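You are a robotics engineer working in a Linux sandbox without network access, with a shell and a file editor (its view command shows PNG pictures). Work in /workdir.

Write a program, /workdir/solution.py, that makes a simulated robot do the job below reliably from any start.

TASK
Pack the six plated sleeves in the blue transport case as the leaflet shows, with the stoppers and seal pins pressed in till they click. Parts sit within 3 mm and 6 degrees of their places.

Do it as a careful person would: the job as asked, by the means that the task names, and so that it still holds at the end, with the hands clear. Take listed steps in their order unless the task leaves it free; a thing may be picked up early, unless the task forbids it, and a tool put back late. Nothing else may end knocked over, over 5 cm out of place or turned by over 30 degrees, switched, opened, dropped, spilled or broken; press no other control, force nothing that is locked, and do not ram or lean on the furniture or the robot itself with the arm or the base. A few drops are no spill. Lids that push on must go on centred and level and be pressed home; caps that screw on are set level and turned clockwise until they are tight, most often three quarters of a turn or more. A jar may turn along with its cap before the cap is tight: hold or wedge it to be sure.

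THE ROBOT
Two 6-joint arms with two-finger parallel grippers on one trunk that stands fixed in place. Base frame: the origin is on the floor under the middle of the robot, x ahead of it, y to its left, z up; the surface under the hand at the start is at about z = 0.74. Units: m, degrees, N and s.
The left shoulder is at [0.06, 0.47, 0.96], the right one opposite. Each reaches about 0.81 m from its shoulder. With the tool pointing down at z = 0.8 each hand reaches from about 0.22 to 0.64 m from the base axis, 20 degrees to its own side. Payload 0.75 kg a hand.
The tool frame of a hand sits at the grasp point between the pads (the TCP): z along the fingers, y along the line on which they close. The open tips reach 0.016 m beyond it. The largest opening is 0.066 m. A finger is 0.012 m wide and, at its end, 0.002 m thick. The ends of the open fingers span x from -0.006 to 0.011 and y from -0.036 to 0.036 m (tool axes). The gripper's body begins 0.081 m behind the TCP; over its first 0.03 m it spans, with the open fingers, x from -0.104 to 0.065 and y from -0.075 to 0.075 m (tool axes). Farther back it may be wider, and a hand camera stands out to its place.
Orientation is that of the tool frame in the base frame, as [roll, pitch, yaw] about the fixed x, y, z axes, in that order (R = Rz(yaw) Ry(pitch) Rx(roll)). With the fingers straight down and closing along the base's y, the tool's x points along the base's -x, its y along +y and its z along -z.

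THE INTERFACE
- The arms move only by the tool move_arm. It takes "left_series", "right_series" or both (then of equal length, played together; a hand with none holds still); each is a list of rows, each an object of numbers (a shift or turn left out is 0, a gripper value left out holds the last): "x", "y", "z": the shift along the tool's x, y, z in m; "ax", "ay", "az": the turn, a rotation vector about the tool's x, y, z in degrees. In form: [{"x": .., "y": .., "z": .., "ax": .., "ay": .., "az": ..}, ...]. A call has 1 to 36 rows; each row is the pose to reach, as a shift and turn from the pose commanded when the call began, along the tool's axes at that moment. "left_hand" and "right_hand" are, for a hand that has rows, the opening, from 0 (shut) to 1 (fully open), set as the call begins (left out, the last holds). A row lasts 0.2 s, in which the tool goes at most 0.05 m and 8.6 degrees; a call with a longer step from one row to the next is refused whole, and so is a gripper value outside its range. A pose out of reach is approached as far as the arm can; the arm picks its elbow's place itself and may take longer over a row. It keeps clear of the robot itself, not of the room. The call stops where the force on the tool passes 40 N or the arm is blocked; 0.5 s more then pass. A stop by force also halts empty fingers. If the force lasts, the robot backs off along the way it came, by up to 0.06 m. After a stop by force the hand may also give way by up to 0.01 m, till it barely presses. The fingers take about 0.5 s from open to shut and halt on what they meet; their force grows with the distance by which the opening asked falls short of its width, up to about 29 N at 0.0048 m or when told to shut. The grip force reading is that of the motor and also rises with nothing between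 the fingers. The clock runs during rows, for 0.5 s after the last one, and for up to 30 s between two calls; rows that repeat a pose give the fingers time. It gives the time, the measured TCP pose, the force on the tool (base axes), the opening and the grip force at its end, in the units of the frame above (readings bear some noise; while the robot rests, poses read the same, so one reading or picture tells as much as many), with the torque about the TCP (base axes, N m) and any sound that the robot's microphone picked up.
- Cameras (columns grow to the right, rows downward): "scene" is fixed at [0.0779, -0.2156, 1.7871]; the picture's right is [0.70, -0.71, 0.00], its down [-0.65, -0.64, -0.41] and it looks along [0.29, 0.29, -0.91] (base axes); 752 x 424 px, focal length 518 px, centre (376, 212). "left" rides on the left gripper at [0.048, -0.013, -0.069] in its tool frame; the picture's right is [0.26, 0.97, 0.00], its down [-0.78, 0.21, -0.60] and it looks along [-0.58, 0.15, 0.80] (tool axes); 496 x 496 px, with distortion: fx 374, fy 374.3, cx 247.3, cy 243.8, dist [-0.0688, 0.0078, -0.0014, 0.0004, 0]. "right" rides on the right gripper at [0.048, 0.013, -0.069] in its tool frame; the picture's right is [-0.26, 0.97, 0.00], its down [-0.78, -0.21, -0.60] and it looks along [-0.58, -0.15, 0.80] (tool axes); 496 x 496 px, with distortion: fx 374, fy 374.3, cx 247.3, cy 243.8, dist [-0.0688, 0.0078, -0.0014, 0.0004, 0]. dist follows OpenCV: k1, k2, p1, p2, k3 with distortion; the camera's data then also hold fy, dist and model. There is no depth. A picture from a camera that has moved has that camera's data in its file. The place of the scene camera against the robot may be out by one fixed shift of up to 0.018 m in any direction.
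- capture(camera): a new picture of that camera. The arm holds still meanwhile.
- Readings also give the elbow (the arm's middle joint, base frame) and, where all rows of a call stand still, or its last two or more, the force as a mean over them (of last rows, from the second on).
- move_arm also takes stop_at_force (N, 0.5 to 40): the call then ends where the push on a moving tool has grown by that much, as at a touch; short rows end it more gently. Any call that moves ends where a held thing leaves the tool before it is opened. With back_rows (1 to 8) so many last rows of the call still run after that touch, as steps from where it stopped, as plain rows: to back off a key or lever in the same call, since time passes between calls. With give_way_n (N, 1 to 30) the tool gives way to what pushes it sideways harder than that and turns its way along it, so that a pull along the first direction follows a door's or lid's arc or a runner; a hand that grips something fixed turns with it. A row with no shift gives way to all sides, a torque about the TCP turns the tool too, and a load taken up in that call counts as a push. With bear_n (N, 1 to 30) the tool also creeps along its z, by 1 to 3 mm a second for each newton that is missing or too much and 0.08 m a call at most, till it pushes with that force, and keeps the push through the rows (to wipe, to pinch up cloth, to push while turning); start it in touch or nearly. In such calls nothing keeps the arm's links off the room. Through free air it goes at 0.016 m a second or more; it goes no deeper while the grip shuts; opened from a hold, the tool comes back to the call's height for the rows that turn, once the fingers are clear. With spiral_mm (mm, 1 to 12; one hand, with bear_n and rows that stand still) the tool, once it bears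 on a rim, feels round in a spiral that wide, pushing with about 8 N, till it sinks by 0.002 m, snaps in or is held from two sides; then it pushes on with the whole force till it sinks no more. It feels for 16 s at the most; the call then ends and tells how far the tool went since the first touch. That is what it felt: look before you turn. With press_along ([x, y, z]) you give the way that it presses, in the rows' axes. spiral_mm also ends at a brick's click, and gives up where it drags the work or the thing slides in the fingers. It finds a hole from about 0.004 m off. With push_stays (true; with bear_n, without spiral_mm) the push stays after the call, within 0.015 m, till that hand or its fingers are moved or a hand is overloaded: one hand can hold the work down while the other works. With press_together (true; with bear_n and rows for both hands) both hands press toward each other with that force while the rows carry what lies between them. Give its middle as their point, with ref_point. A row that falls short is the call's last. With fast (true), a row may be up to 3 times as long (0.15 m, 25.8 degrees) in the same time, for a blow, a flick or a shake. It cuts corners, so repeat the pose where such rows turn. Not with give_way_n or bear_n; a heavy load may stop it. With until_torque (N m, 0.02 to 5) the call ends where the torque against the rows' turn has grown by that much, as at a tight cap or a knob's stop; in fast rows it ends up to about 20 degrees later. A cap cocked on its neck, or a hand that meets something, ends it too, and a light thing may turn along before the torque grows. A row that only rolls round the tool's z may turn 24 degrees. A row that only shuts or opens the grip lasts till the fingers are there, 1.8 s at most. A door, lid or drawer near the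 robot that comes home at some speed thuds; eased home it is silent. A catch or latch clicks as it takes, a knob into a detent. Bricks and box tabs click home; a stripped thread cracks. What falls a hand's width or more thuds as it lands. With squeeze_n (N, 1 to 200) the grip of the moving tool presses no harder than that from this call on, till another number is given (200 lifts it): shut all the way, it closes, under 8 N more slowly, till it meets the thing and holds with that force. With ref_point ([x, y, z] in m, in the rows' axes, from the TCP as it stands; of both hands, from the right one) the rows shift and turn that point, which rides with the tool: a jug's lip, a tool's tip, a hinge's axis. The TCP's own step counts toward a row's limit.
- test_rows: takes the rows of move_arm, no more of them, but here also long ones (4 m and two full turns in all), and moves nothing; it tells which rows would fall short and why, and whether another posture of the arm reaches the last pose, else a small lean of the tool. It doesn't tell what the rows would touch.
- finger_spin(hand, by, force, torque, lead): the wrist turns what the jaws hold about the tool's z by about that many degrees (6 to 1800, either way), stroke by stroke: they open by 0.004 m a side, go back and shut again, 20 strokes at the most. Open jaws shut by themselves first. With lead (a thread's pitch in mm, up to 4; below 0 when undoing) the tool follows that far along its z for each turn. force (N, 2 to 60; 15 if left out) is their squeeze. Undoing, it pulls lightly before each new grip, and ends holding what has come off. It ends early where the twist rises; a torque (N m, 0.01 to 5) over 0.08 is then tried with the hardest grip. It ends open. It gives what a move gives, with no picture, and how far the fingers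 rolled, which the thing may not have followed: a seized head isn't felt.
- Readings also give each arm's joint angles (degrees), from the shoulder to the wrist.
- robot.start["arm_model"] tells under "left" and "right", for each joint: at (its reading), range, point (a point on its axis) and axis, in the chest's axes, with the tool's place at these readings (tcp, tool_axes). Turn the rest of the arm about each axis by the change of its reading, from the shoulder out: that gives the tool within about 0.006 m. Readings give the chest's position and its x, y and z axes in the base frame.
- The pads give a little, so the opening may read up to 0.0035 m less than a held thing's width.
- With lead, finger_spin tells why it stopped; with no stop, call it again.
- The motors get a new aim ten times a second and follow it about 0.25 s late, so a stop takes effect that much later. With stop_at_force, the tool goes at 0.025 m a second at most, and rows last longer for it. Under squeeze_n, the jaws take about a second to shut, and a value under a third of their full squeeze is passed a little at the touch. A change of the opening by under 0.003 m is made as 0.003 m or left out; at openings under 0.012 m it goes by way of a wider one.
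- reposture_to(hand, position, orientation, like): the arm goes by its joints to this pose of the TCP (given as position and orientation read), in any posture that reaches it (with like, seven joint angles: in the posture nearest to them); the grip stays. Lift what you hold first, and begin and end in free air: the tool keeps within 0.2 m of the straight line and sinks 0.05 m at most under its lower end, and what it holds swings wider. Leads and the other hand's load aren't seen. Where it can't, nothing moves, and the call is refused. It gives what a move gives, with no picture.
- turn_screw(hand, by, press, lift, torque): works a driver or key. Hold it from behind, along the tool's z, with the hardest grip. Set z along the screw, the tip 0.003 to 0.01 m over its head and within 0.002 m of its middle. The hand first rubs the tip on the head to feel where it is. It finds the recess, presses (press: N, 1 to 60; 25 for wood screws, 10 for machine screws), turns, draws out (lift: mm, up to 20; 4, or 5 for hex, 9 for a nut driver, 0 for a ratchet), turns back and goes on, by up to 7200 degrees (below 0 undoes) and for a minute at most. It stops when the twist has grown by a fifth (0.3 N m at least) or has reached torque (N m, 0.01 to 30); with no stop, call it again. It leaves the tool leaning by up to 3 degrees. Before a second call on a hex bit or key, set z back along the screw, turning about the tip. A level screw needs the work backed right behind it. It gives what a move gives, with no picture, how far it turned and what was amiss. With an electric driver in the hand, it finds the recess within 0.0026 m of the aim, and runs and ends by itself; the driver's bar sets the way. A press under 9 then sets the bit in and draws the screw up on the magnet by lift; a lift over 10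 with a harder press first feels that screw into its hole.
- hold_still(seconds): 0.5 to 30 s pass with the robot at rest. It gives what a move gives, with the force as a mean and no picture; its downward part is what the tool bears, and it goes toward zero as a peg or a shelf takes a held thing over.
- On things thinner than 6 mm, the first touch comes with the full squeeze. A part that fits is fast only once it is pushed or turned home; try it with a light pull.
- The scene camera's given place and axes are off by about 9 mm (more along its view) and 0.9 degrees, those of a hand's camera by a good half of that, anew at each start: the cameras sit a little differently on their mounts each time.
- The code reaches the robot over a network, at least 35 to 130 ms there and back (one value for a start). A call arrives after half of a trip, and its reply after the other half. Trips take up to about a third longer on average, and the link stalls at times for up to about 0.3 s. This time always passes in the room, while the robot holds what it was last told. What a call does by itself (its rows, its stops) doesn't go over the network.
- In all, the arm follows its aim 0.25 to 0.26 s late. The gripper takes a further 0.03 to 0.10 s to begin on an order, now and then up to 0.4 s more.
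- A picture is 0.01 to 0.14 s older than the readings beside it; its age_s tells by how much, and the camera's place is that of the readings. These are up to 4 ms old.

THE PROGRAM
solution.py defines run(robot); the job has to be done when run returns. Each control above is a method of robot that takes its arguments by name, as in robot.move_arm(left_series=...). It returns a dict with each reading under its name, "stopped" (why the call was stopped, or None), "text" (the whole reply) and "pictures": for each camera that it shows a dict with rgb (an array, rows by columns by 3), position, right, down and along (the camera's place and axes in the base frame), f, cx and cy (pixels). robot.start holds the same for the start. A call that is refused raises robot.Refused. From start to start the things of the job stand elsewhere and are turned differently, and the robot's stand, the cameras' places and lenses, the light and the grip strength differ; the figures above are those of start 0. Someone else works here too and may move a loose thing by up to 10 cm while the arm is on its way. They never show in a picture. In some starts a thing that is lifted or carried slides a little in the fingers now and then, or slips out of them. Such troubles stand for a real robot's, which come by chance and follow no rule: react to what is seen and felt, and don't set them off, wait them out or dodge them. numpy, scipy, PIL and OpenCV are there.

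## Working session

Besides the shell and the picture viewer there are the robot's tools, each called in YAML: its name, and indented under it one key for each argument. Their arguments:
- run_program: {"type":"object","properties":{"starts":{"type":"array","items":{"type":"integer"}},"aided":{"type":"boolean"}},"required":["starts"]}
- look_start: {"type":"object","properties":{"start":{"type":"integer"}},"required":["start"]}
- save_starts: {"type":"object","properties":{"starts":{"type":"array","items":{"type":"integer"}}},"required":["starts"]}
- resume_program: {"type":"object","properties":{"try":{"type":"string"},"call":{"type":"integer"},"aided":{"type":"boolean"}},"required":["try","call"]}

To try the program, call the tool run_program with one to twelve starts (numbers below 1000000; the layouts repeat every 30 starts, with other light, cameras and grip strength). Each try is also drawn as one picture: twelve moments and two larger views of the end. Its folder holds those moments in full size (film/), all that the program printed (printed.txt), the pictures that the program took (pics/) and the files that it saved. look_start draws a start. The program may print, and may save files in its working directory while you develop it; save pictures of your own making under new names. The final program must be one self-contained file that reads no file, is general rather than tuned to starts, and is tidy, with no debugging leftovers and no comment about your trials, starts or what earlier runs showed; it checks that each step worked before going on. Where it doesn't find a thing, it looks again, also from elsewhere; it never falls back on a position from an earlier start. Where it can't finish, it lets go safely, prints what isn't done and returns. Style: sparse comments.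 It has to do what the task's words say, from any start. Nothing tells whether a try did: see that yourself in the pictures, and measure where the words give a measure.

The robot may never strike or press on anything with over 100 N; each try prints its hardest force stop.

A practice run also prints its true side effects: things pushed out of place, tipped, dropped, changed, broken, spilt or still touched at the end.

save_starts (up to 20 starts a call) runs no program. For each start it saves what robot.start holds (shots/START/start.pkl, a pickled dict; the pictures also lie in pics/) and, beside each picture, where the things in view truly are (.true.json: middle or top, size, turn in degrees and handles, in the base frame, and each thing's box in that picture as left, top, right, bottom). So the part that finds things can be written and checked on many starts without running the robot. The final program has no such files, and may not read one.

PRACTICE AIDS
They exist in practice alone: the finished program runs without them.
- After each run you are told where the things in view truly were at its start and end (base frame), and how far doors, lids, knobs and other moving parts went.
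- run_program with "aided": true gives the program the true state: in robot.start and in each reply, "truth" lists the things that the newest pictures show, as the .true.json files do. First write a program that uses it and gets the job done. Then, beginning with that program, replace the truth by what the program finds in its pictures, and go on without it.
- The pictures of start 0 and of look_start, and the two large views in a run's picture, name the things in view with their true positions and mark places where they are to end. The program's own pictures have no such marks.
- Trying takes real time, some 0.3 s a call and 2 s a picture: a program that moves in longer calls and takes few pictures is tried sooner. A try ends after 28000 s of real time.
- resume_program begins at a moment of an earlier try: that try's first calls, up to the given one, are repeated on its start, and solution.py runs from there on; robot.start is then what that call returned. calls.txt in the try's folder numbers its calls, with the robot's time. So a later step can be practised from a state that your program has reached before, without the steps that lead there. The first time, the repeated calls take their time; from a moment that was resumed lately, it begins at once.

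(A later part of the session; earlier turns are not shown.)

```bash
cd /workdir; grep -a "SEAT\|TRUE plated" runs/021_start4/out.txt | cut -c1-100 | awk '/SEAT/{print} /TRUE/{if(!s[$4 $5]++)print}' | head -30; grep -a -A3 "^   centre" runs/021_start4/out.txt | cut -c1-100 | head -12; python3 rv.py 21_4 3 0.85 578 597 614 -578 -597 -614
```

```text
   SEAT [ -1.3  -0.3   4.    0.3  -0.4 179.9]
   SEAT [ 22.8  -1.1   4.   -0.1   0.1 -89.6]
   SEAT [-22.2  -2.3   4.   -0.    0.  -89.9]
   SEAT [ 45.2  23.2   4.   -0.1   0.1 -79.7]
   TRUE plated sleeve [-45. -22.  13.] 185.0 [0.744, 0.802]
   TRUE plated sleeve [-112.  -43.    9.] 72.0 [0.74, 0.798]
   SEAT [ 44.4 -22.4   4.1  -0.   -0.  -69.7]
   TRUE plated sleeve [-44.  23.  13.] 33.0 [0.744, 0.802]
   SEAT [   0.4   22.     4.5   -0.1    0.1 -129.8]
   TRUE plated sleeve [  1. -21.  13.] 55.0 [0.744, 0.802]
   SEAT [ -45.5   21.5    3.7   -0.     0.1 -120. ]
   TRUE plated sleeve [ 46. -21.  13.] 166.0 [0.744, 0.802]
   SEAT [ -44.9  -21.9    4.1   -0.3    0.  -160.3]
   TRUE plated sleeve [45. 23. 13.] 35.0 [0.744, 0.802]
   SEAT [   0.1  -21.7    4.8   -0.1    0.  -159.9]
   SEAT [ 43.9  21.9  52.2   0.    0.  -98.6]
   SEAT [-43.9  20.9  51.7   0.   -0.1 -79.6]
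   SEAT [-45.1 -23.   52.2   0.   -0.1 -80.2]
   centre [-0.99  0.57 -0.37]
    bring [-1.1  1.  -3.5  0.3  0.3 -0.3] Fz -6.3
    settle 1 [ 0.21  0.11  0.52  0.03 -0.03 -0.  ]
   measure 484 case 198 207 [ 0.  -0.1  0.  -0.1  0.2  0.1] sd [0.08 0.09 0.27]
--
   centre [ 0.54 -0.79 -0.58]
    bring [-1.9 -1.1 -4.  -0.1  0.5 -0.2] Fz -6.5
    settle 4 [-0.35 -0.36 -0.18 -0.2   0.24 -0.11]
   measure 522 case 121 130 [-0.1 -0.   0.1  0.  -0.   0.1] sd [0.11 0.15 0.32]
--
   centre [-1.08 -0.37  0.62]
    bring [-1.8 -0.9 -3.9 -0.5  0.2  0.4] Fz -7.5
```

View /workdir/v/a.png

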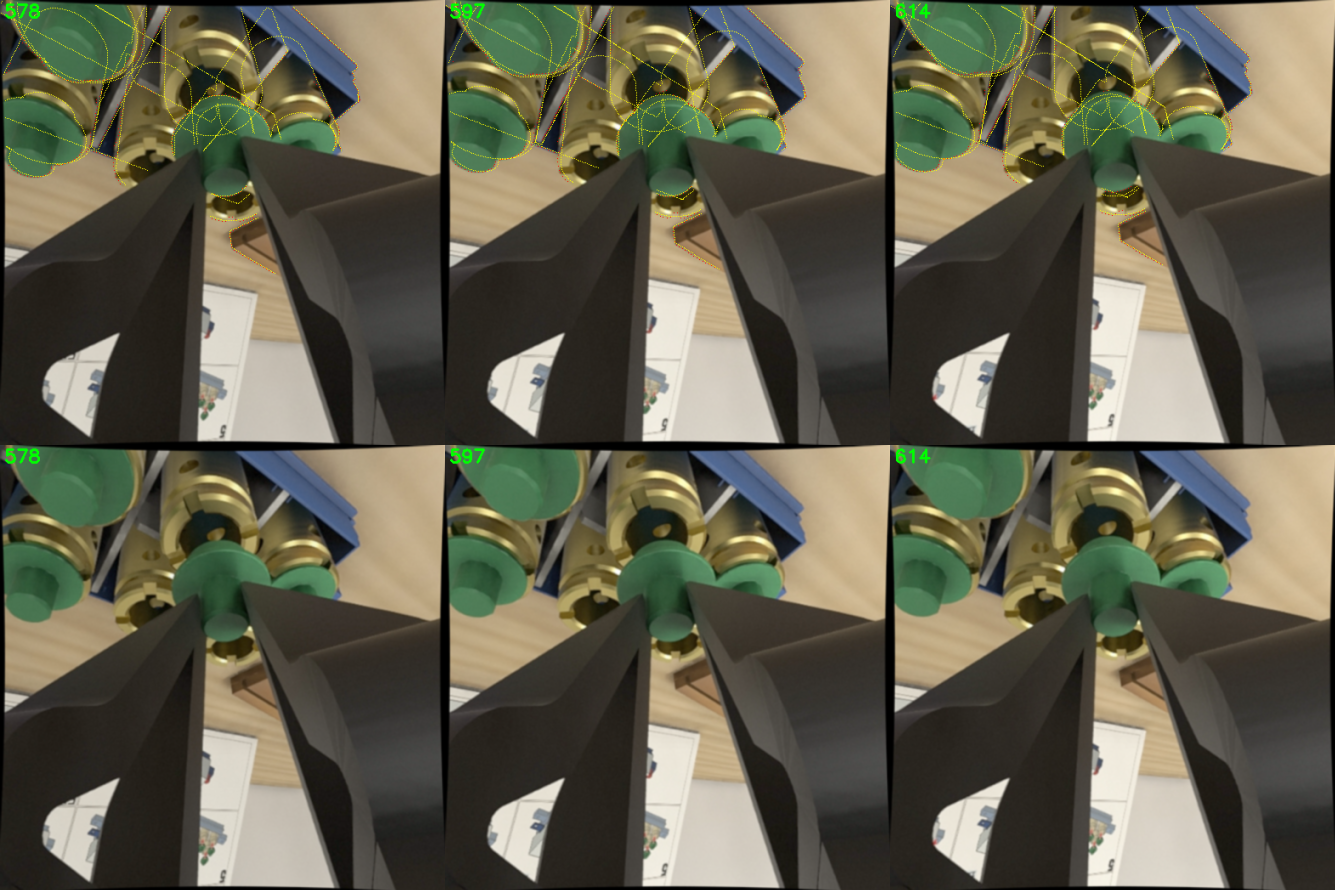

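```bash
cd /workdir && ls && wc -l src/*.py && cat mk.sh && cat src/a_geom.py src/b_arm.py
```

```text
__pycache__
calib.pkl
devtools.py
ed.py
hull.npy
jt.py
lagfit.py
lay.py
load.py
mk.sh
mkscenes.py
mon.sh
mon.txt
old
pics
runs
rv.py
sheet.py
shots
solution.py
src
st.sh
start0
t10.py
t12.py
t13.py
t14.py
t15.py
t16.py
v
  105 src/a_geom.py
  235 src/b_arm.py
   98 src/c_shapes.py
  291 src/d_vision.py
   78 src/dev.py
    5 src/e10.py
   16 src/e11.py
   77 src/e_space.py
  231 src/f_scene.py
  132 src/g_plan.py
  197 src/h_work.py
  176 src/i_job.py
 1641 total
#!/bin/bash
# mk.sh [experiment [run call]]
cd /workdir/src; cat [a-z]_*.py ${1:+dev.py $1.py} > ../solution.py
if [ -n "$1" ]; then python3 - "$2" "$3" >> ../solution.py <<'PY'
import sys,glob,pickle,base64
if sys.argv[1]:
    a,*b=sys.argv[1].split('_')
    m=pickle.load(open(glob.glob('/workdir/runs/%03d_*%s'%(int(a),'start'+b[0] if b else ''))[0]+'/log.pkl','rb'))['marks']; n=int(sys.argv[2])
    print('RESUME=(%d,%r)'%(n,base64.b64encode(pickle.dumps(m[n],2)).decode()))
else: print('RESUME=None')
PY
fi
python3 -m py_compile ../solution.py
"""Packs the plated sleeves into the transport case, step by step as the leaflet shows."""
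import functools
import heapq

import cv2
import numpy as np
from scipy.optimize import least_squares
from scipy.spatial import ConvexHull
from scipy.spatial.transform import Rotation

TABLE = 0.74
MM = 0.001
norm = np.linalg.norm


class Trouble(Exception):
    """A step could not be done."""


class Lost(Trouble):
    """A part is not where it was thought to be."""

    def __init__(self, part):
        super().__init__(f'lost sight of the {part.shape.name}')
        self.part = part


# ---------------------------------------------------------------- geometry

def pose(R=np.eye(3), p=(0, 0, 0)):
    R, p = np.asarray(R, float), np.asarray(p, float)
    T = np.zeros(np.broadcast_shapes(R.shape[:-2], p.shape[:-1]) + (4, 4))
    T[..., :3, :3], T[..., :3, 3], T[..., 3, 3] = R, p, 1
    return T


def shift(x=0, y=0, z=0):
    return pose(p=np.stack(np.broadcast_arrays(x, y, z), -1))


def turn(axis, degrees):
    a = np.radians(degrees)
    i, j = {'x': (1, 2), 'y': (2, 0), 'z': (0, 1)}[axis]
    T = np.tile(np.eye(4), np.shape(a) + (1, 1))
    T[..., i, i] = T[..., j, j] = np.cos(a)
    T[..., j, i], T[..., i, j] = np.sin(a), -np.sin(a)
    return T


def inv(T):
    R = np.swapaxes(T[..., :3, :3], -1, -2)
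    return pose(R, -(R @ T[..., :3, 3:])[..., 0])


def apply(T, X):
    X = np.asarray(X, float)
    if X.ndim == 1:
        return T[..., :3, :3] @ X + T[..., :3, 3]
    return X @ np.swapaxes(T[..., :3, :3], -1, -2) + T[..., None, :3, 3]


def twist(x):
    x = np.asarray(x, float)
    return pose(Rotation.from_rotvec(x[..., 3:]).as_matrix(), x[..., :3])


def untwist(T):
    return np.concatenate([T[..., :3, 3], Rotation.from_matrix(T[..., :3, :3]).as_rotvec()], -1)


def adjoint(T):
    A = np.kron(np.eye(2), T[:3, :3])
    A[:3, 3:] = np.cross(T[:3, 3], T[:3, :3].T).T
    return A


def spread(mm, degrees):
    """Covariance of a pose from its standard deviations."""
    return np.diag(np.r_[np.broadcast_to(mm, 3) * MM, np.radians(np.broadcast_to(degrees, 3))] ** 2)


def on_table(x, y, yaw=0, z=0):
    return shift(x, y, TABLE + z) @ turn('z', yaw)


def yaw_of(T):
    return np.degrees(np.arctan2(T[..., 1, 0], T[..., 0, 0]))


def lean_of(T):
    return np.degrees(np.arccos(np.clip(T[..., 2, 2], -1, 1)))


def wrap(degrees, period=360):
    return (degrees + period / 2) % period - period / 2


def grid(*axes):
    return [a.ravel() for a in np.meshgrid(*axes, indexing='ij')]


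def aim(azimuth, tilt):
    """Tool pointing down, then swung by tilt towards azimuth, its camera behind."""
    return turn('z', azimuth) @ turn('y', 180 - np.asarray(tilt, float))


# ---------------------------------------------------------------- arms

LIMITS = np.array([[-170, 170], [-60, 68], [20, 160], [-105, 105], [14, 122], [-170, 170]], float)
STIFFNESS = np.array([1.5, 4.0, 4.0, 0.86, 1.6, 0.4])
FRICTION = np.array([0.11, 0.69, 0.28, 0.07, 0.07, 0.03])
OPENING, SHUT = 0.066, 0.0008


class Arm:
    """Kinematics, calibration and friction-compensated motion of one arm."""

    def __init__(self, robot, side):
        self.robot, self.side = robot, side
        self.sign = 1 if side == 'left' else -1
        model = robot.start['arm_model'][side]
        points = np.array(model['point'])
        self.shoulder = points[1] + robot.start['chest position']
        upper = points[3] - points[1]
        self.upper = norm(upper)
        self.crank = np.degrees(np.arctan2(norm(upper[:2]), upper[2])) - model['at'][1]
        self.fore, self.hand = norm(points[5] - points[3]), norm(points[5] - model['tcp'])
        self.note(robot.start)
        self.mount = inv(self.fk(self.q)) @ camera_pose(robot.start['pictures'][side])
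        self.calibrate(np.zeros(21))
        self.lag = np.array([-FRICTION, FRICTION])
        self.load, self.grasp, self.choice = None, None, None
        self.woods, self.parked, self.snaps = [], False, 0
        self.command, self.in_step = self.q + self.droop(self.q), False

    def calibrate(self, x):
        self.calibration, self.offset, self.flex = x, x[:6], x[18:]
        self.flange = twist(x[6:12])
        self.base = shift(*self.shoulder) @ twist(x[12:18]) @ shift(*-self.shoulder)

    def frames(self, q):
        q = np.moveaxis(np.asarray(q, float), -1, 0)
        f1 = shift(*self.shoulder) @ turn('z', q[0])
        f2 = f1 @ turn('y', q[1] + self.crank)
        f3 = f2 @ shift(z=self.upper) @ turn('y', q[2] - self.crank - 90)
        f4 = f3 @ shift(self.fore) @ turn('x', q[3])
        f5 = f4 @ turn('y', q[4])
        return f1, f2, f3, f4, f5, f5 @ turn('x', q[5]) @ shift(self.hand) @ turn('y', 90)

    def fk(self, q):
        return self.frames(q)[5]

    def ik(self, T):
        w = T[..., :3, 3] - self.hand * T[..., :3, 2] - self.shoulder
        r, d = norm(w[..., :2], axis=-1), norm(w, axis=-1)
        a, b = self.upper, self.fore
        bend = np.arccos(np.clip((d * d - a * a - b * b) / (2 * a * b), -1, 1))
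        rise = np.arctan2(r, w[..., 2]) - np.arctan2(b * np.sin(bend), a + b * np.cos(bend))
        q1, q2, q3 = np.degrees([np.arctan2(w[..., 1], w[..., 0]), rise, bend])
        q2, q3 = q2 - self.crank, q3 + self.crank
        W = inv(turn('z', q1) @ turn('y', q2 + q3 - 90)) @ T @ turn('y', -90)
        wrist = np.degrees([np.arctan2(W[..., 1, 0], -W[..., 2, 0]), np.arccos(np.clip(W[..., 0, 0], -1, 1)),
                            np.arctan2(W[..., 0, 1], W[..., 0, 2])])
        return np.stack([q1, q2, q3, *wrist], -1)

    def sag(self, q):
        error = np.zeros(np.shape(q)) + self.offset
        pitch = np.radians(np.cumsum(np.asarray(q)[..., [1, 2, 4]], -1))
        error[..., [1, 2, 4]] += self.flex * (np.sin(pitch) - [0.5, 0.9, 0.2])
        return error

    def tool(self, q=None):
        q = self.q if q is None else q
        return self.base @ self.fk(q + self.sag(q)) @ self.flange

    def joints(self, T):
        q = self.ik(inv(self.base) @ T @ inv(self.flange))
        return q - self.sag(q - self.offset)

    def within_reach(self, T):
        """Joint angles for poses, drawn towards the shoulder where they lie too far."""
        wrist = T[..., :3, 3] - self.hand * T[..., :3, 2] - self.shoulder
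        limit = np.sqrt(np.maximum((self.upper + self.fore - 0.0025) ** 2 - wrist[..., 2] ** 2, 0))
        excess = np.maximum(1 - limit / norm(wrist[..., :2], axis=-1), 0)
        return np.clip(self.joints(shift(-wrist[..., 0] * excess, -wrist[..., 1] * excess) @ T), *LIMITS.T)

    def jacobian(self, q, point):
        """Motion of a point of the tool, in m and rad per rad."""
        frames = self.frames(q)
        axes = np.array([f[:3, k] for f, k in zip(frames, (2, 1, 1, 0, 1, 2))])
        at = apply(frames[5], point)
        return np.vstack([np.cross(axes, at - np.array([f[:3, 3] for f in frames])).T, axes.T])

    @staticmethod
    def slack(q):
        return np.minimum(q - LIMITS[:, 0], LIMITS[:, 1] - q).min(-1)

    def note(self, reply):
        get = lambda name: reply[f'{self.side}_{name}']
        R = Rotation.from_euler('xyz', get('orientation'), degrees=True).as_matrix()
        self.q = self.ik(pose(R, get('position')))
        self.width, self.force = get('grip_width'), np.array(get('ft_force'))

    def droop(self, q):
        """The lead that the joints need to bear the arm and its load."""
        weight = self.load.shape.weight if self.load else 0
        own = np.array([0, -0.41 - 1.2 * np.sin(np.radians(q[1] + self.crank)), -0.44, 0, -0.09, -0.12])
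        return own + weight * self.jacobian(q, (0, 0, 0))[2] / STIFFNESS

    def sync(self):
        """Gives the controller an absolute aim, so that its relative rows are known exactly."""
        T = self.fk(self.command)
        try:
            reply = self.robot.reposture_to(hand=self.side, position=T[:3, 3].tolist(), like=np.insert(self.command, 2, 0).tolist(),
                                            orientation=Rotation.from_matrix(T[:3, :3]).as_euler('xyz', degrees=True).tolist())
        except self.robot.Refused:
            return
        self.note(reply)
        self.in_step = not reply['stopped']

    def send(self, commands, width=None, **options):
        """Plays commanded joint angles as rows; tells whether all of them ran."""
        rows, last = [], self.command
        for q in commands:
            fine = self.fk(np.linspace(last, q, 9))
            step = 8 * norm(untwist(inv(fine[:-1]) @ fine[1:]).reshape(8, 2, 3), axis=2).max(0)
            n = int(max(step[0] / 0.046, np.degrees(step[1]) / 8, abs(q - last).max() / 12)) + 1
            rows += list(np.linspace(last, q, n + 1)[1:])
            last = q
        if width is not None:
            options[f'{self.side}_hand'] = float(np.clip(width / OPENING, 0, 1))
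        while rows:
            steps = untwist(inv(self.fk(self.command)) @ self.fk(rows[:36]))
            steps[:, 3:] = np.degrees(steps[:, 3:])
            n = max(1, int(np.cumprod(norm(steps[:, 3:], axis=1) < 150).sum()))
            series = [dict(zip(('x', 'y', 'z', 'ax', 'ay', 'az'), s.tolist())) for s in steps[:n]]
            reply = self.robot.move_arm(**{f'{self.side}_series': series}, **options)
            self.note(reply)
            self.snaps += 'snap' in reply['text']
            self.command, rows = rows[n - 1], rows[n:]
            short = reply['stopped'] or 'out of reach' in reply['text']
            if short:
                self.command, self.in_step = self.q if reply['stopped'] else self.q + self.droop(self.q), False
            if self.load and (self.width < SHUT or 'left the tool' in reply['text']):
                part, self.load = self.load, None
                part.pose = self.tool() @ self.grasp
                raise Lost(part)
            if short:
                return False
        return True

    def follow(self, path, learn=True, wiggle=True, **options):
        """Runs through joint angles, leading each joint by its friction lag."""
        before, last, lead = self.q, self.q, self.command - self.q - self.droop(self.q)
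        commands, way = [], np.zeros(6)
        for q in path:
            moves = abs(q - last) > 0.03
            way = np.where(moves, np.sign(q - last), way)
            lead = np.where(moves, np.where(way > 0, self.lag[1], self.lag[0]), lead)
            last = np.where(moves, q, last)
            commands.append(last + lead + self.droop(last))
        # A slight roll before the end makes the controller take even the smallest step.
        done = self.send(commands[:-1] + [commands[-1] + [0, 0, 0, 0, 0, 1.2 * wiggle]] + commands[-1:] * 2, **options)
        if done and learn:
            miss = np.where(way != 0, last - self.q, 0)
            slid = (way * (self.q - before) > 0.08) | (abs(last - before) > 1) | (way * miss > 0)
            self.lag += np.clip(miss * slid, -0.5, 0.5) * np.where([way < 0, way > 0], 0.4, 0.15)
        return done

    def line(self, T, step=0.012, **options):
        """Straight move of the tool."""
        here = self.tool()
        d = untwist(inv(here) @ T)
        n = int(max(norm(d[:3]) / step, np.degrees(norm(d[3:])) / (step * 200))) + 1
        return self.follow(self.joints(here @ twist(np.outer(ease(n), d))), **options)

    def settle(self, T, point, mm=(0.45, 0.45, 1.2), degrees=0.8, tries=10):
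        """Nudges the joints till a point of the tool and its turn are where T has them."""
        scale = np.r_[np.array(mm) * MM, np.radians(np.broadcast_to(degrees, 3))]
        for k in range(tries):
            here = self.tool()
            error = np.r_[apply(T, point) - apply(here, point), untwist(T @ inv(here))[3:]] / scale
            if abs(error).max() < 1 + 0.12 * k:
                break
            J = self.jacobian(self.q, point) * np.radians(1) / scale[:, None]
            cost = np.array([8, 12, 8, 1, 1, 1.]) ** 2 / max(1, abs(error).max() / 2) ** 2
            dq = np.linalg.solve(J.T @ J + np.diag(cost), J.T @ error)
            idle = abs(dq) < [0.05, 0.08, 0.06, 0.04, 0.04, 0.1]
            dq = np.linalg.solve(J.T @ J + np.diag(cost + idle * 1e6), J.T @ error)
            if not self.follow([self.q + dq]):
                break
        dbg('    settle', k, error * scale * [1e3, 1e3, 1e3, 57, 57, 57])

    def height(self, T, point):
        return (apply(self.tool(), point) - apply(T, point))[2]

    def lower(self, T, point, step=0.004):
        """Comes down on a pose by short steps, so that any touch is light; gives the height left."""
        left, stalls = self.height(T, point), 0
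        while left > MM and stalls < 2:
            wanted = min(step, left)
            self.follow([self.joints(shift(z=left - wanted) @ T)], learn=False, wiggle=False)
            left, before = self.height(T, point), left
            stalls = stalls + 1 if before - left < 0.25 * wanted else 0
            dbg('    lower', (apply(self.tool(), point) - apply(T, point)) * 1e3, 'Fz', self.force[2])
        return left

    def press(self, point):
        """Pushes a point of the tool straight down, harder step by step, till something snaps."""
        start, snaps, trim = self.tool(), self.snaps, np.zeros(6)
        for force in np.arange(4, 36, 3):
            moved = apply(self.tool(), point) - apply(start, point)
            if self.snaps > snaps or norm(moved[:2]) > 0.004 or moved[2] < -0.009:
                break
            wanted = self.joints(shift(z=moved[2]) @ start)
            trim += 0.7 * (wanted - self.q)
            load = -force * self.jacobian(self.q, point)[2] / STIFFNESS
            lead = self.droop(self.q) + self.lag.mean(0) + np.clip(load * 4, -1, 1) * (self.lag[1] - self.lag[0]) / 2
            if not self.send([np.clip(wanted + lead + load + trim, *LIMITS.T)] * 2):
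                break
        dbg('    press', force, (apply(self.tool(), point) - apply(start, point)) * 1e3, 'F', self.force, self.snaps - snaps)
        self.send(np.linspace(self.command, self.q + self.droop(self.q) + self.lag.mean(0), 5)[1:])
        return self.snaps > snaps

    def grip(self, width, **options):
        return self.send([self.command] * 2, width, **options)


def ease(n):
    """n or a few more fractions that rise gently from 0 to 1."""
    if n < 3:
        return np.arange(1, n + 1) / n
    speed = np.cumsum(np.r_[0.35, 0.7, np.ones(n - 1), 0.7, 0.35, 0.12])
    return speed / speed[-1]


def camera_pose(picture):
    axes = np.array([picture['right'], picture['down'], picture['along']]).T
    return pose(Rotation.from_matrix(axes).as_matrix(), picture['position'])
```

```bash
cd /workdir && cat src/c_shapes.py src/d_vision.py
```

```text
# ---------------------------------------------------------------- shapes (given in mm)

def box(x, y, z):
    """Corners of a box; a single number is a half-width."""
    return np.array(grid(*[(-a, a) if np.isscalar(a) else a for a in (x, y, z)]), float).T


def lathe(*profile, sides=40):
    a = (np.arange(sides) + 0.5) * 2 * np.pi / sides
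    return np.vstack([np.c_[r * np.cos(a), r * np.sin(a), np.full(sides, z)] for r, z in profile])


def rounded(x, y, z, radius):
    ball = lathe(*[(radius * np.cos(a), radius * np.sin(a)) for a in np.radians((-75, -45, -15, 15, 45, 75))], sides=12)
    return np.where(ball > 0, [x, y, z[1]], [-x, -y, z[0]]) + ball - radius * np.sign(ball)


def mirrored(solid, axis):
    return [solid, solid * np.where(np.arange(3) == axis, -1, 1)]


class Shape:
    """Convex solids: those that show the shape's colour, and plain ones that only hide and collide."""

    def __init__(self, name, colour, solids, plain=(), weight=0):
        self.name, self.colour, self.weight = name, colour, weight
        self.solids, self.plain = [s * MM for s in solids], [s * MM for s in plain]
        self.planes = [np.unique(ConvexHull(s).equations.round(6), axis=0) for s in self.solids + self.plain]
        self.corners = np.vstack(self.solids + self.plain)
        self.centre = (self.corners.min(0) + self.corners.max(0)) / 2
        self.radius = norm(self.corners - self.centre, axis=1).max()


class Part:
    """A thing at a place: on its own in the base frame, or packed and then in the frame of its holder."""

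    def __init__(self, shape, place, holder=None):
        self.shape, self.place, self.holder = shape, place, holder
        self.patches, self.failures = None, 0

    @property
    def pose(self):
        return self.holder.pose @ self.place if self.holder else self.place

    @pose.setter
    def pose(self, where):
        self.place = inv(self.holder.pose) @ where if self.holder else where

    @property
    def centre(self):
        return apply(self.pose, self.shape.centre)


def finger_solids(width):
    blade = np.vstack([box((-1.4, 8.8), (0, 1.7), (16,)), box((-21.3, 20.7), (5.7, 26.2), (-40.5,))])
    knuckle = lathe((9.5, 7), (9.5, 26), sides=20)[:, [0, 2, 1]] + [19.5, 0, -51]
    root = box((-26, 22), (6.5, 27), (-62, -41))
    return [s for solid in (blade, knuckle, root) for s in mirrored(solid * MM + [0, width * 0.505, 0], 1)]


CASE = Shape('case', 'blue', [
    box(68.7, 46.2, (0, 3)),
    *mirrored(np.vstack([box((66, 69), 44.6, (0, 34.8)), box((66, 67.15), 44.5, (40,))]), 0),
    *mirrored(np.vstack([box(66.9, (43.5, 46.4), (0, 34.8)), box(66.9, (43.5, 44.5), (40,))]), 1),
    *mirrored(box((66, 68.7), 46.2, (0, 20)), 0),
    *mirrored(box((68, 73), 46.45, (16.7, 19.7)), 0), *mirrored(box(69, (46, 50.6), (16.7, 19.7)), 1),
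    *mirrored(box((68, 109), 11.6, (0, 20)), 0)], weight=2)
LONG = Shape('long divider', 'white', [
    *mirrored(np.vstack([box((24.5, 65.5), 1.5, (0, 31)), box((26.4, 65.5), 1.5, (34,))]), 0),
    np.vstack([box(20.5, 1.5, (0, 31)), box(18.6, 1.5, (34,))]), box(65.5, 1.5, (0, 17))])
SHORT = Shape('short divider', 'white', [
    *mirrored(np.vstack([box((2, 43), 1.5, (3, 34)), box((3.9, 43), 1.5, (0,))]), 0), box(43, 1.5, (17, 34))])
SLEEVE = Shape('sleeve', 'gold', [lathe((16.3, 0), (17.05, 0.7), (17.05, 57.4), (16.4, 58))], weight=1.4)
STOPPER = Shape('stopper', 'green', [lathe((9.7, 0), (10.3, 2), (10.3, 10.5)), lathe((15.05, 10.5), (15.05, 11.6)),
                                     lathe((6.7, 11.6), (6.7, 25.3), (6, 26))])
HOOD = Shape('hood', 'blue', [rounded(35, 8, (64, 88), 3), *mirrored(box((73, 109.3), 11.6, (0, 3.7)), 0),
                              *mirrored(box((73, 75), 11.6, (0, 18)), 0)], [box(73.2, 50.3, (0, 64.5))], weight=1.6)
PIN = Shape('seal pin', 'red', [lathe((8.95, 15), (8.95, 31.4), (7, 33.1), sides=12), lathe((2.2, 0), (3.9, 1.8), (3.9, 15))])
RACK = Shape('rack', 'brown', [box(75.1, 50.1, (0, 18))])
BLOCK = Shape('pin block', 'brown', [box(40, 15, (0, 20))])
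LEAFLET = Shape('leaflet', 'white', [np.vstack([box((0, 130), 210, (0,)), box((115, 130), 210, (265,))])])


def resting(shape, *turns, yaws=(0,)):
    """Poses in which a shape stands on z = 0."""
    return [turn('z', yaw) @ shift(z=-apply(T, shape.corners)[:, 2].min()) @ T for T in turns for yaw in yaws]


UPRIGHT, ON_SIDE = np.eye(4), turn('y', 90)
for kind in (CASE, HOOD, RACK, BLOCK):
    kind.rests = resting(kind, UPRIGHT, yaws=range(0, 180, 10))
for kind in (LONG, SHORT):
    kind.rests = resting(kind, turn('x', 90), yaws=range(0, 360, 15))
SLEEVE.rests = resting(SLEEVE, UPRIGHT)
STOPPER.rests = resting(STOPPER, UPRIGHT)
PIN.rests = resting(PIN, ON_SIDE, yaws=range(0, 360, 20))


# ---------------------------------------------------------------- pictures

COLOURS = {
    'blue': lambda u, v, light: (v - 0.5 * u - 0.66) / 0.15,
    'green': lambda u, v, light: np.minimum(-u - 0.36, 0.35 - v) / 0.15,
    'red': lambda u, v, light: (u - 0.45) / 0.15,
    'gold': lambda u, v, light: np.minimum(-v - 1.6 * u - 0.13, u + 0.3) / 0.08,
    'brown': lambda u, v, light: np.min([u - 0.055, 0.4 - u, (v + 1.6 * u + 0.1) / 2], 0) / 0.035,
    'black': lambda u, v, light: (0.6 - light) / 0.1,
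    'white': lambda u, v, light: np.min([v - 0.11, 0.66 - v + 0.5 * u, 0.05 - u, (light - 0.42) / 2], 0) / 0.07,
}
BORDER = 14


def sample(image, uv):
    uv = uv.astype(np.float32)
    return cv2.remap(image, uv[..., 0], uv[..., 1], cv2.INTER_LINEAR)


def chroma(rgb):
    logs = np.log(np.maximum(rgb, 0) + 4)
    return logs[..., 0] - logs[..., 1], logs[..., 2] - logs[..., 1]


def wood_colour(image):
    """Chroma and brightness of the table top in a picture that shows much of it."""
    pixels = image[::3, ::3].reshape(-1, 3)
    pixels = pixels[pixels.max(1) > 60]
    uv = np.array(chroma(pixels)).T
    counts, us, vs = np.histogram2d(*uv.T, (18, 22), [[-0.02, 0.34], [-0.58, -0.14]])
    i, j = np.unravel_index(cv2.GaussianBlur(counts, (0, 0), 1).argmax(), counts.shape)
    near = norm(uv - [us[i] + 0.01, vs[j] + 0.01], axis=1) < 0.06
    return np.r_[np.median(uv[near], 0), np.median(pixels[near, 1])] if near.sum() > 1500 else None


class View:
    """An undistorted picture of a hand camera."""

    def __init__(self, arm, picture, of_fingers=False):
        self.arm, self.q = arm, arm.q
        self.focal = np.array([picture['f'], picture['fy']])
        self.middle = np.array([picture['cx'], picture['cy']]) + BORDER
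        K = np.array([[picture['f'], 0, picture['cx']], [0, picture['fy'], picture['cy']], [0, 0, 1]])
        rows, columns = picture['rgb'].shape[:2]
        mx, my = cv2.initUndistortRectifyMap(K, np.array(picture['dist'], float), None, K + np.outer([BORDER, BORDER, 0], [0, 0, 1]),
                                             (columns + 2 * BORDER, rows + 2 * BORDER), cv2.CV_32FC1)
        self.image = cv2.GaussianBlur(cv2.remap(picture['rgb'], mx, my, cv2.INTER_CUBIC).astype(np.float32), (0, 0), 0.7)
        self.free = ((mx > 1) & (my > 1) & (mx < columns - 2) & (my < rows - 2)).astype(np.float32)
        if not of_fingers:
            self.free[cv2.dilate(self.paint(finger_solids(arm.width), inv(arm.mount)), np.ones((9, 9))) > 0] = 0
        wood = wood_colour(self.image)
        if wood is not None:
            arm.woods.append(wood)
        self.update()

    def update(self):
        self.pose = self.arm.tool(self.q) @ self.arm.mount
        self.from_world = inv(self.pose)

    def pixels(self, C):
        return C[..., :2] / np.maximum(C[..., 2:], 1e-3) * self.focal + self.middle

    def ground(self, uv, z):
        ray = self.pose[:3, :3] @ np.r_[(uv - self.middle) / self.focal, 1]
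        return self.pose[:3, 3] + ray * (z - self.pose[2, 3]) / min(ray[2], -0.05)

    def paint(self, solids, T, scale=1):
        mask = np.zeros(self.free[::scale, ::scale].shape, np.uint8)
        for solid in solids:
            uv = np.clip(self.pixels(apply(T, solid)) / scale, -2e4, 2e4)
            cv2.fillConvexPoly(mask, cv2.convexHull(np.round(uv * 16).astype(np.int32)), 1, shift=4)
        return mask

    def score(self, colour, rgb):
        """From -1 to 1: how surely these pixels have that colour."""
        wood = np.median(self.arm.woods, 0)
        u, v = chroma(rgb)
        return np.clip(COLOURS[colour](u - wood[0], v - wood[1], rgb[..., 1] / wood[2]), -1, 1)

    def contour(self, shape, T, step=4):
        """Points of the shape on its outline, and the outline's normals in the picture."""
        hulls, points, normals, owners = [], [], [], []
        for solid in shape.solids:
            C = apply(T, solid)
            if C[:, 2].min() < 0.008:
                continue
            uv = self.pixels(C)
            i = cv2.convexHull(uv.astype(np.float32), returnPoints=False)[:, 0]
            j = np.roll(i, -1)
            length = norm(uv[j] - uv[i], axis=1) + 1e-9
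            n = (uv[j] - uv[i])[:, ::-1] * [1, -1] / length[:, None]
            n *= np.sign((n * (uv[i] - uv[i].mean(0))).sum())
            run = np.r_[0, np.cumsum(length)]
            t = np.arange(step / 2, run[-1], step)
            e = np.searchsorted(run, t) - 1
            a = (t - run[e]) / length[e]
            a = a * C[i[e], 2] / (a * C[i[e], 2] + (1 - a) * C[j[e], 2])
            points.append(solid[i[e]] + (solid[j[e]] - solid[i[e]]) * a[:, None])
            normals.append(n[e])
            owners.append(np.full(len(e), len(hulls)))
            hulls.append((n, (n * uv[i]).sum(1)))
        if not hulls:
            return np.zeros((0, 3)), np.zeros((0, 2))
        X, N, owner = map(np.concatenate, (points, normals, owners))
        uv = self.pixels(apply(T, X))
        keep = self.shows(uv)
        X, N, owner, outside = X[keep], N[keep], owner[keep], (uv + 2 * N)[keep]
        keep = np.ones(len(X), bool)
        for k, (n, d) in enumerate(hulls):
            keep &= (owner == k) | ((outside @ n.T - d).max(1) > 0)
        return X[keep], N[keep]

    def shows(self, uv):
        i = np.clip(np.round(uv), 0, np.array(self.free.shape[::-1]) - 1).astype(int)
        return self.free[i[..., 1], i[..., 0]] * (i > 0).all(-1) > 0

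    def covered(self, part):
        solids = [s for s in part.shape.solids + part.shape.plain if apply(self.from_world @ part.pose, s)[:, 2].max() > 0.02]
        return cv2.dilate(self.paint(solids, self.from_world @ part.pose, 2), np.ones((5, 5))) > 0

    def guess(self, shape, rest, uv, area, signed):
        """Slides a resting pose over a patch: how well it matches, and where."""
        middle = apply(rest, shape.solids[0].mean(0))
        at = self.ground(uv, TABLE + middle[2])
        if not in_area(at):
            return None
        for _ in range(2):
            mask = self.paint(shape.solids, self.from_world @ shift(*(at - middle)) @ rest, 2)
            if not 0.15 < area / max(mask.sum(), 1) < 5:
                return None
            template = 2.0 * mask - cv2.dilate(mask, np.ones((7, 7)))
            x, y, w, h = cv2.boundingRect((template != 0).astype(np.uint8))
            r = int(0.45 * max(w, h))
            window = np.pad(signed, r)[y:y + h + 2 * r, x:x + w + 2 * r]
            match = cv2.matchTemplate(window, template[y:y + h, x:x + w].astype(np.float32), cv2.TM_CCORR)
            uv = uv + 2 * (np.array(np.unravel_index(match.argmax(), match.shape))[::-1] - r)
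            at = self.ground(uv, TABLE + middle[2])
        return (match.max(), shift(*(at - middle)) @ rest) if in_area(at) else None

    def edges(self, shape, where, others, reach):
        """Outline points with a colour edge nearby: points, normals, edge places and the number sought."""
        T = self.from_world @ where
        X, N = self.contour(shape, T)
        eye, P = self.pose[:3, 3], apply(where, X)
        keep = ~hidden(apply(inv(where), eye), X, shape.planes[len(shape.solids):], -0.0006)
        lone = keep.copy()
        for other in others:
            in_line = blocks(other, eye, eye + (P - eye) * 3, 0.0012)
            if in_line.any():
                keep &= ~(in_line if other.shape.colour == shape.colour else blocks(other, eye, P, 0.0012))
                lone &= ~in_line | (other.shape.colour == 'blue')
        X, N, lone = X[keep], N[keep], lone[keep]
        if len(X) < 4:
            return X[:0], N[:0], np.zeros(0), 0
        uv, t = self.pixels(apply(T, X)), np.arange(-reach - 4, reach + 5)
        at = uv[:, None] + N[:, None] * t[:, None]
        rgb = sum(sample(self.image, at + k * N[:, None, ::-1] * [1, -1]) for k in (-1.2, 0, 1.2)) / 3
        windows = np.lib.stride_tricks.sliding_window_view
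        free = windows(sample(self.free, at) > 0.99, 8, 1).all(2)
        steps = windows(self.score(shape.colour, rgb), 8, 1) @ np.repeat([1., -1.], 4) * free
        if shape.colour in ('gold', 'white'):
            against_case = windows(self.score('blue', rgb), 8, 1) @ np.repeat([-1., 1.], 4) * free
            steps = np.maximum(steps, against_case * lone[:, None])
        k, row = np.argmax(steps - 0.06 * abs(t[3:-4] + 0.5), 1), np.arange(len(X))
        good = steps[row, k] > 4.2
        run = rgb[row[:, None], k[:, None] + np.arange(8)]
        inner, outer = run[:, :2].mean(1), run[:, -2:].mean(1)
        d = inner - outer - 0.7 * (inner - outer).mean(1, keepdims=True)
        share = ((run - outer[:, None]) * d[:, None]).sum(2) / (((inner - outer) * d).sum(1)[:, None] + 1e-6)
        edge = (N * uv).sum(1) + t[k] + np.clip(share, -0.3, 1.3).sum(1) - 0.5
        return X[good], N[good], edge[good], int((good | free[:, reach]).sum())


def in_area(point):
    return 0.2 < point[0] < 0.85 and abs(point[1]) < 0.68


def hidden(eye, ends, solids, margin):
    """Which lines of sight pass through any of the solids, given by their planes."""
    out = np.zeros(len(ends), bool)
    for planes in solids:
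        a = planes[:, :3] @ eye + planes[:, 3] - margin
        b = ends @ planes[:, :3].T + planes[:, 3] - margin
        t = a / np.where(a == b, 1e-12, a - b)
        enter = np.where(a > 0, np.where(b < 0, t, 2), 0).max(1)
        out |= enter < np.where((b > 0) & (a <= 0), t, 1).min(1)
    return out


def blocks(part, eye, ends, margin):
    rays, towards = ends - eye, part.centre - eye
    t = np.clip(rays @ towards / (rays * rays).sum(1), 0, 1)
    near = norm(rays * t[:, None] - towards, axis=1) < part.shape.radius + margin
    if near.any():
        back = inv(part.pose)
        near[near] = hidden(apply(back, eye), apply(back, ends[near]), part.shape.planes, margin)
    return near


class Fit:
    """Pose of a shape whose outline matches the views; doubt is the prior's covariance in the given frame."""

    def __init__(self, shape, where, views, others, frame, doubt, reaches=(16, 8, 4, 3), view_doubt=spread(0.3, 0.1)):
        x, local, prior = np.zeros(6), inv(frame) @ where, np.linalg.inv(doubt)
        for reach in reaches:
            found = [view.edges(shape, frame @ twist(x) @ local, others, reach) for view in views]
            sigma = max(reach / 4, 0.6)
            for _ in range(4):
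                H, g, misses, moved = prior.copy(), prior @ x, [], twist(x) @ local
                for view, (X, N, edge, _) in zip(views, found):
                    T, P = view.from_world @ frame, apply(moved, X)
                    C = apply(T, P)
                    miss, pull = (N * view.pixels(C)).sum(1) - edge, N * view.focal
                    slope = np.c_[pull, -(pull * C[:, :2]).sum(1) / C[:, 2]] / C[:, 2:] @ T[:3, :3]
                    J = np.c_[slope, np.cross(P, slope)]
                    weighted = J.T * 0.2 / (sigma ** 2 + miss ** 2)
                    soften = np.linalg.inv(np.eye(6) + weighted @ J @ view_doubt)
                    H, g = H + soften @ weighted @ J, g + soften @ weighted @ miss
                    misses.append(miss)
                x = untwist(twist(-np.linalg.solve(H, g)) @ twist(x))
        self.pose, self.change, self.doubt = frame @ twist(x) @ local, x, np.linalg.inv(H)
        self.information = H - prior
        self.sought = sum(f[3] for f in found)
        self.hits = int((abs(np.concatenate(misses)) < 1.3).sum())
        self.share = self.hits / max(self.sought, 1)


def search(shape, views, known, verify):
    """Yields parts for patches of the shape's colour that no known part explains."""
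    for view in views:
        signed = (view.score(shape.colour, view.image) * view.free)[::2, ::2].astype(np.float32)
        for part in known:
            signed[view.covered(part)] = 0
        patches = cv2.morphologyEx((signed > 0.3).astype(np.uint8), cv2.MORPH_OPEN, np.ones((2, 2)))
        _, labels, stats, middles = cv2.connectedComponentsWithStats(patches)
        for k in 1 + np.argsort(-stats[1:, 4])[:12]:
            if stats[k, 4] < 12 or signed[labels == k].mean() < 0.3:
                continue
            guesses = [view.guess(shape, rest, 2 * middles[k], stats[k, 4], signed) for rest in shape.rests]
            guesses = sorted((g for g in guesses if g), key=lambda g: -g[0])[:4]
            fits = [verify(view, where) for score, where in guesses if score > 0.8 * guesses[0][0]]
            if any(fits):
                part = Part(shape, max((f for f in fits if f), key=lambda f: f.hits - 0.5 * f.sought).pose)
                signed[view.covered(part)] = 0
                yield part


# ---------------------------------------------------------------- calibration

CALIBRATION_DOUBT = np.r_[0.8, 0.8, 0.8, 2.5, 2.5, 2.5, [0.0012] * 3, 0.004, 0.009, 0.004, [0.002] * 3, [0.003] * 3, [0.3] * 3]


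def calibrate(arms, sightings, places):
    """Fits both arms' errors and the case's places (x, y, yaw) to sightings of the case."""
    def misses(z):
        out = [z[:42] / np.tile(CALIBRATION_DOUBT, 2)]
        cases = on_table(*z[42:].reshape(-1, 3).T)
        for arm, x in zip(arms, z[:42].reshape(2, -1)):
            arm.calibrate(x)
            mine = [s[1:] for s in sightings if s[0] is arm]
            if mine:
                q, place, seen, weight = map(np.array, zip(*mine))
                error = untwist(inv(arm.tool(q) @ arm.mount @ seen) @ cases[place])
                error = (weight @ error[..., None])[..., 0]
                out.append((error / (1 + (error ** 2).sum(1, keepdims=True) / 25) ** 0.25).ravel())
        return np.concatenate(out)

    scale = np.r_[CALIBRATION_DOUBT, CALIBRATION_DOUBT, np.tile([0.01, 0.01, 2], len(places))]
    start = np.r_[arms[0].calibration, arms[1].calibration, np.ravel(places)]
    best = least_squares(lambda z: misses(z * scale), start / scale, method='lm', xtol=1e-5, ftol=1e-5).x * scale
    return best[42:].reshape(-1, 3).tolist(), misses(best)[42:]


def sighting(view, fit, place):
    soft = fit.information @ np.linalg.inv(np.eye(6) + spread(0.25, 0.12) @ fit.information)
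    values, vectors = np.linalg.eigh((soft + soft.T) / 2)
    return view.arm, view.q, place, view.from_world @ fit.pose, np.sqrt(np.maximum(values, 0))[:, None] * vectors.T


def find_mount(arm, views):
    """Fits the camera's place on the hand to the outline of the fingers."""
    doubt = spread((6, 6, 10), 0.5)
    for k, (view, width) in enumerate(views + views):
        fingers = Shape('fingers', 'black', [s / MM for s in finger_solids(width)[:4]])
        fit = Fit(fingers, view.pose @ inv(arm.mount), [view], [], view.pose, doubt,
                  (48, 24, 12, 6, 3) if k == 0 else (12, 6, 3), spread(0.15, 0.03))
        if fit.hits > 60:
            arm.mount, doubt = inv(fit.pose) @ view.pose, fit.doubt
    return doubt[0, 0] < MM ** 2
```

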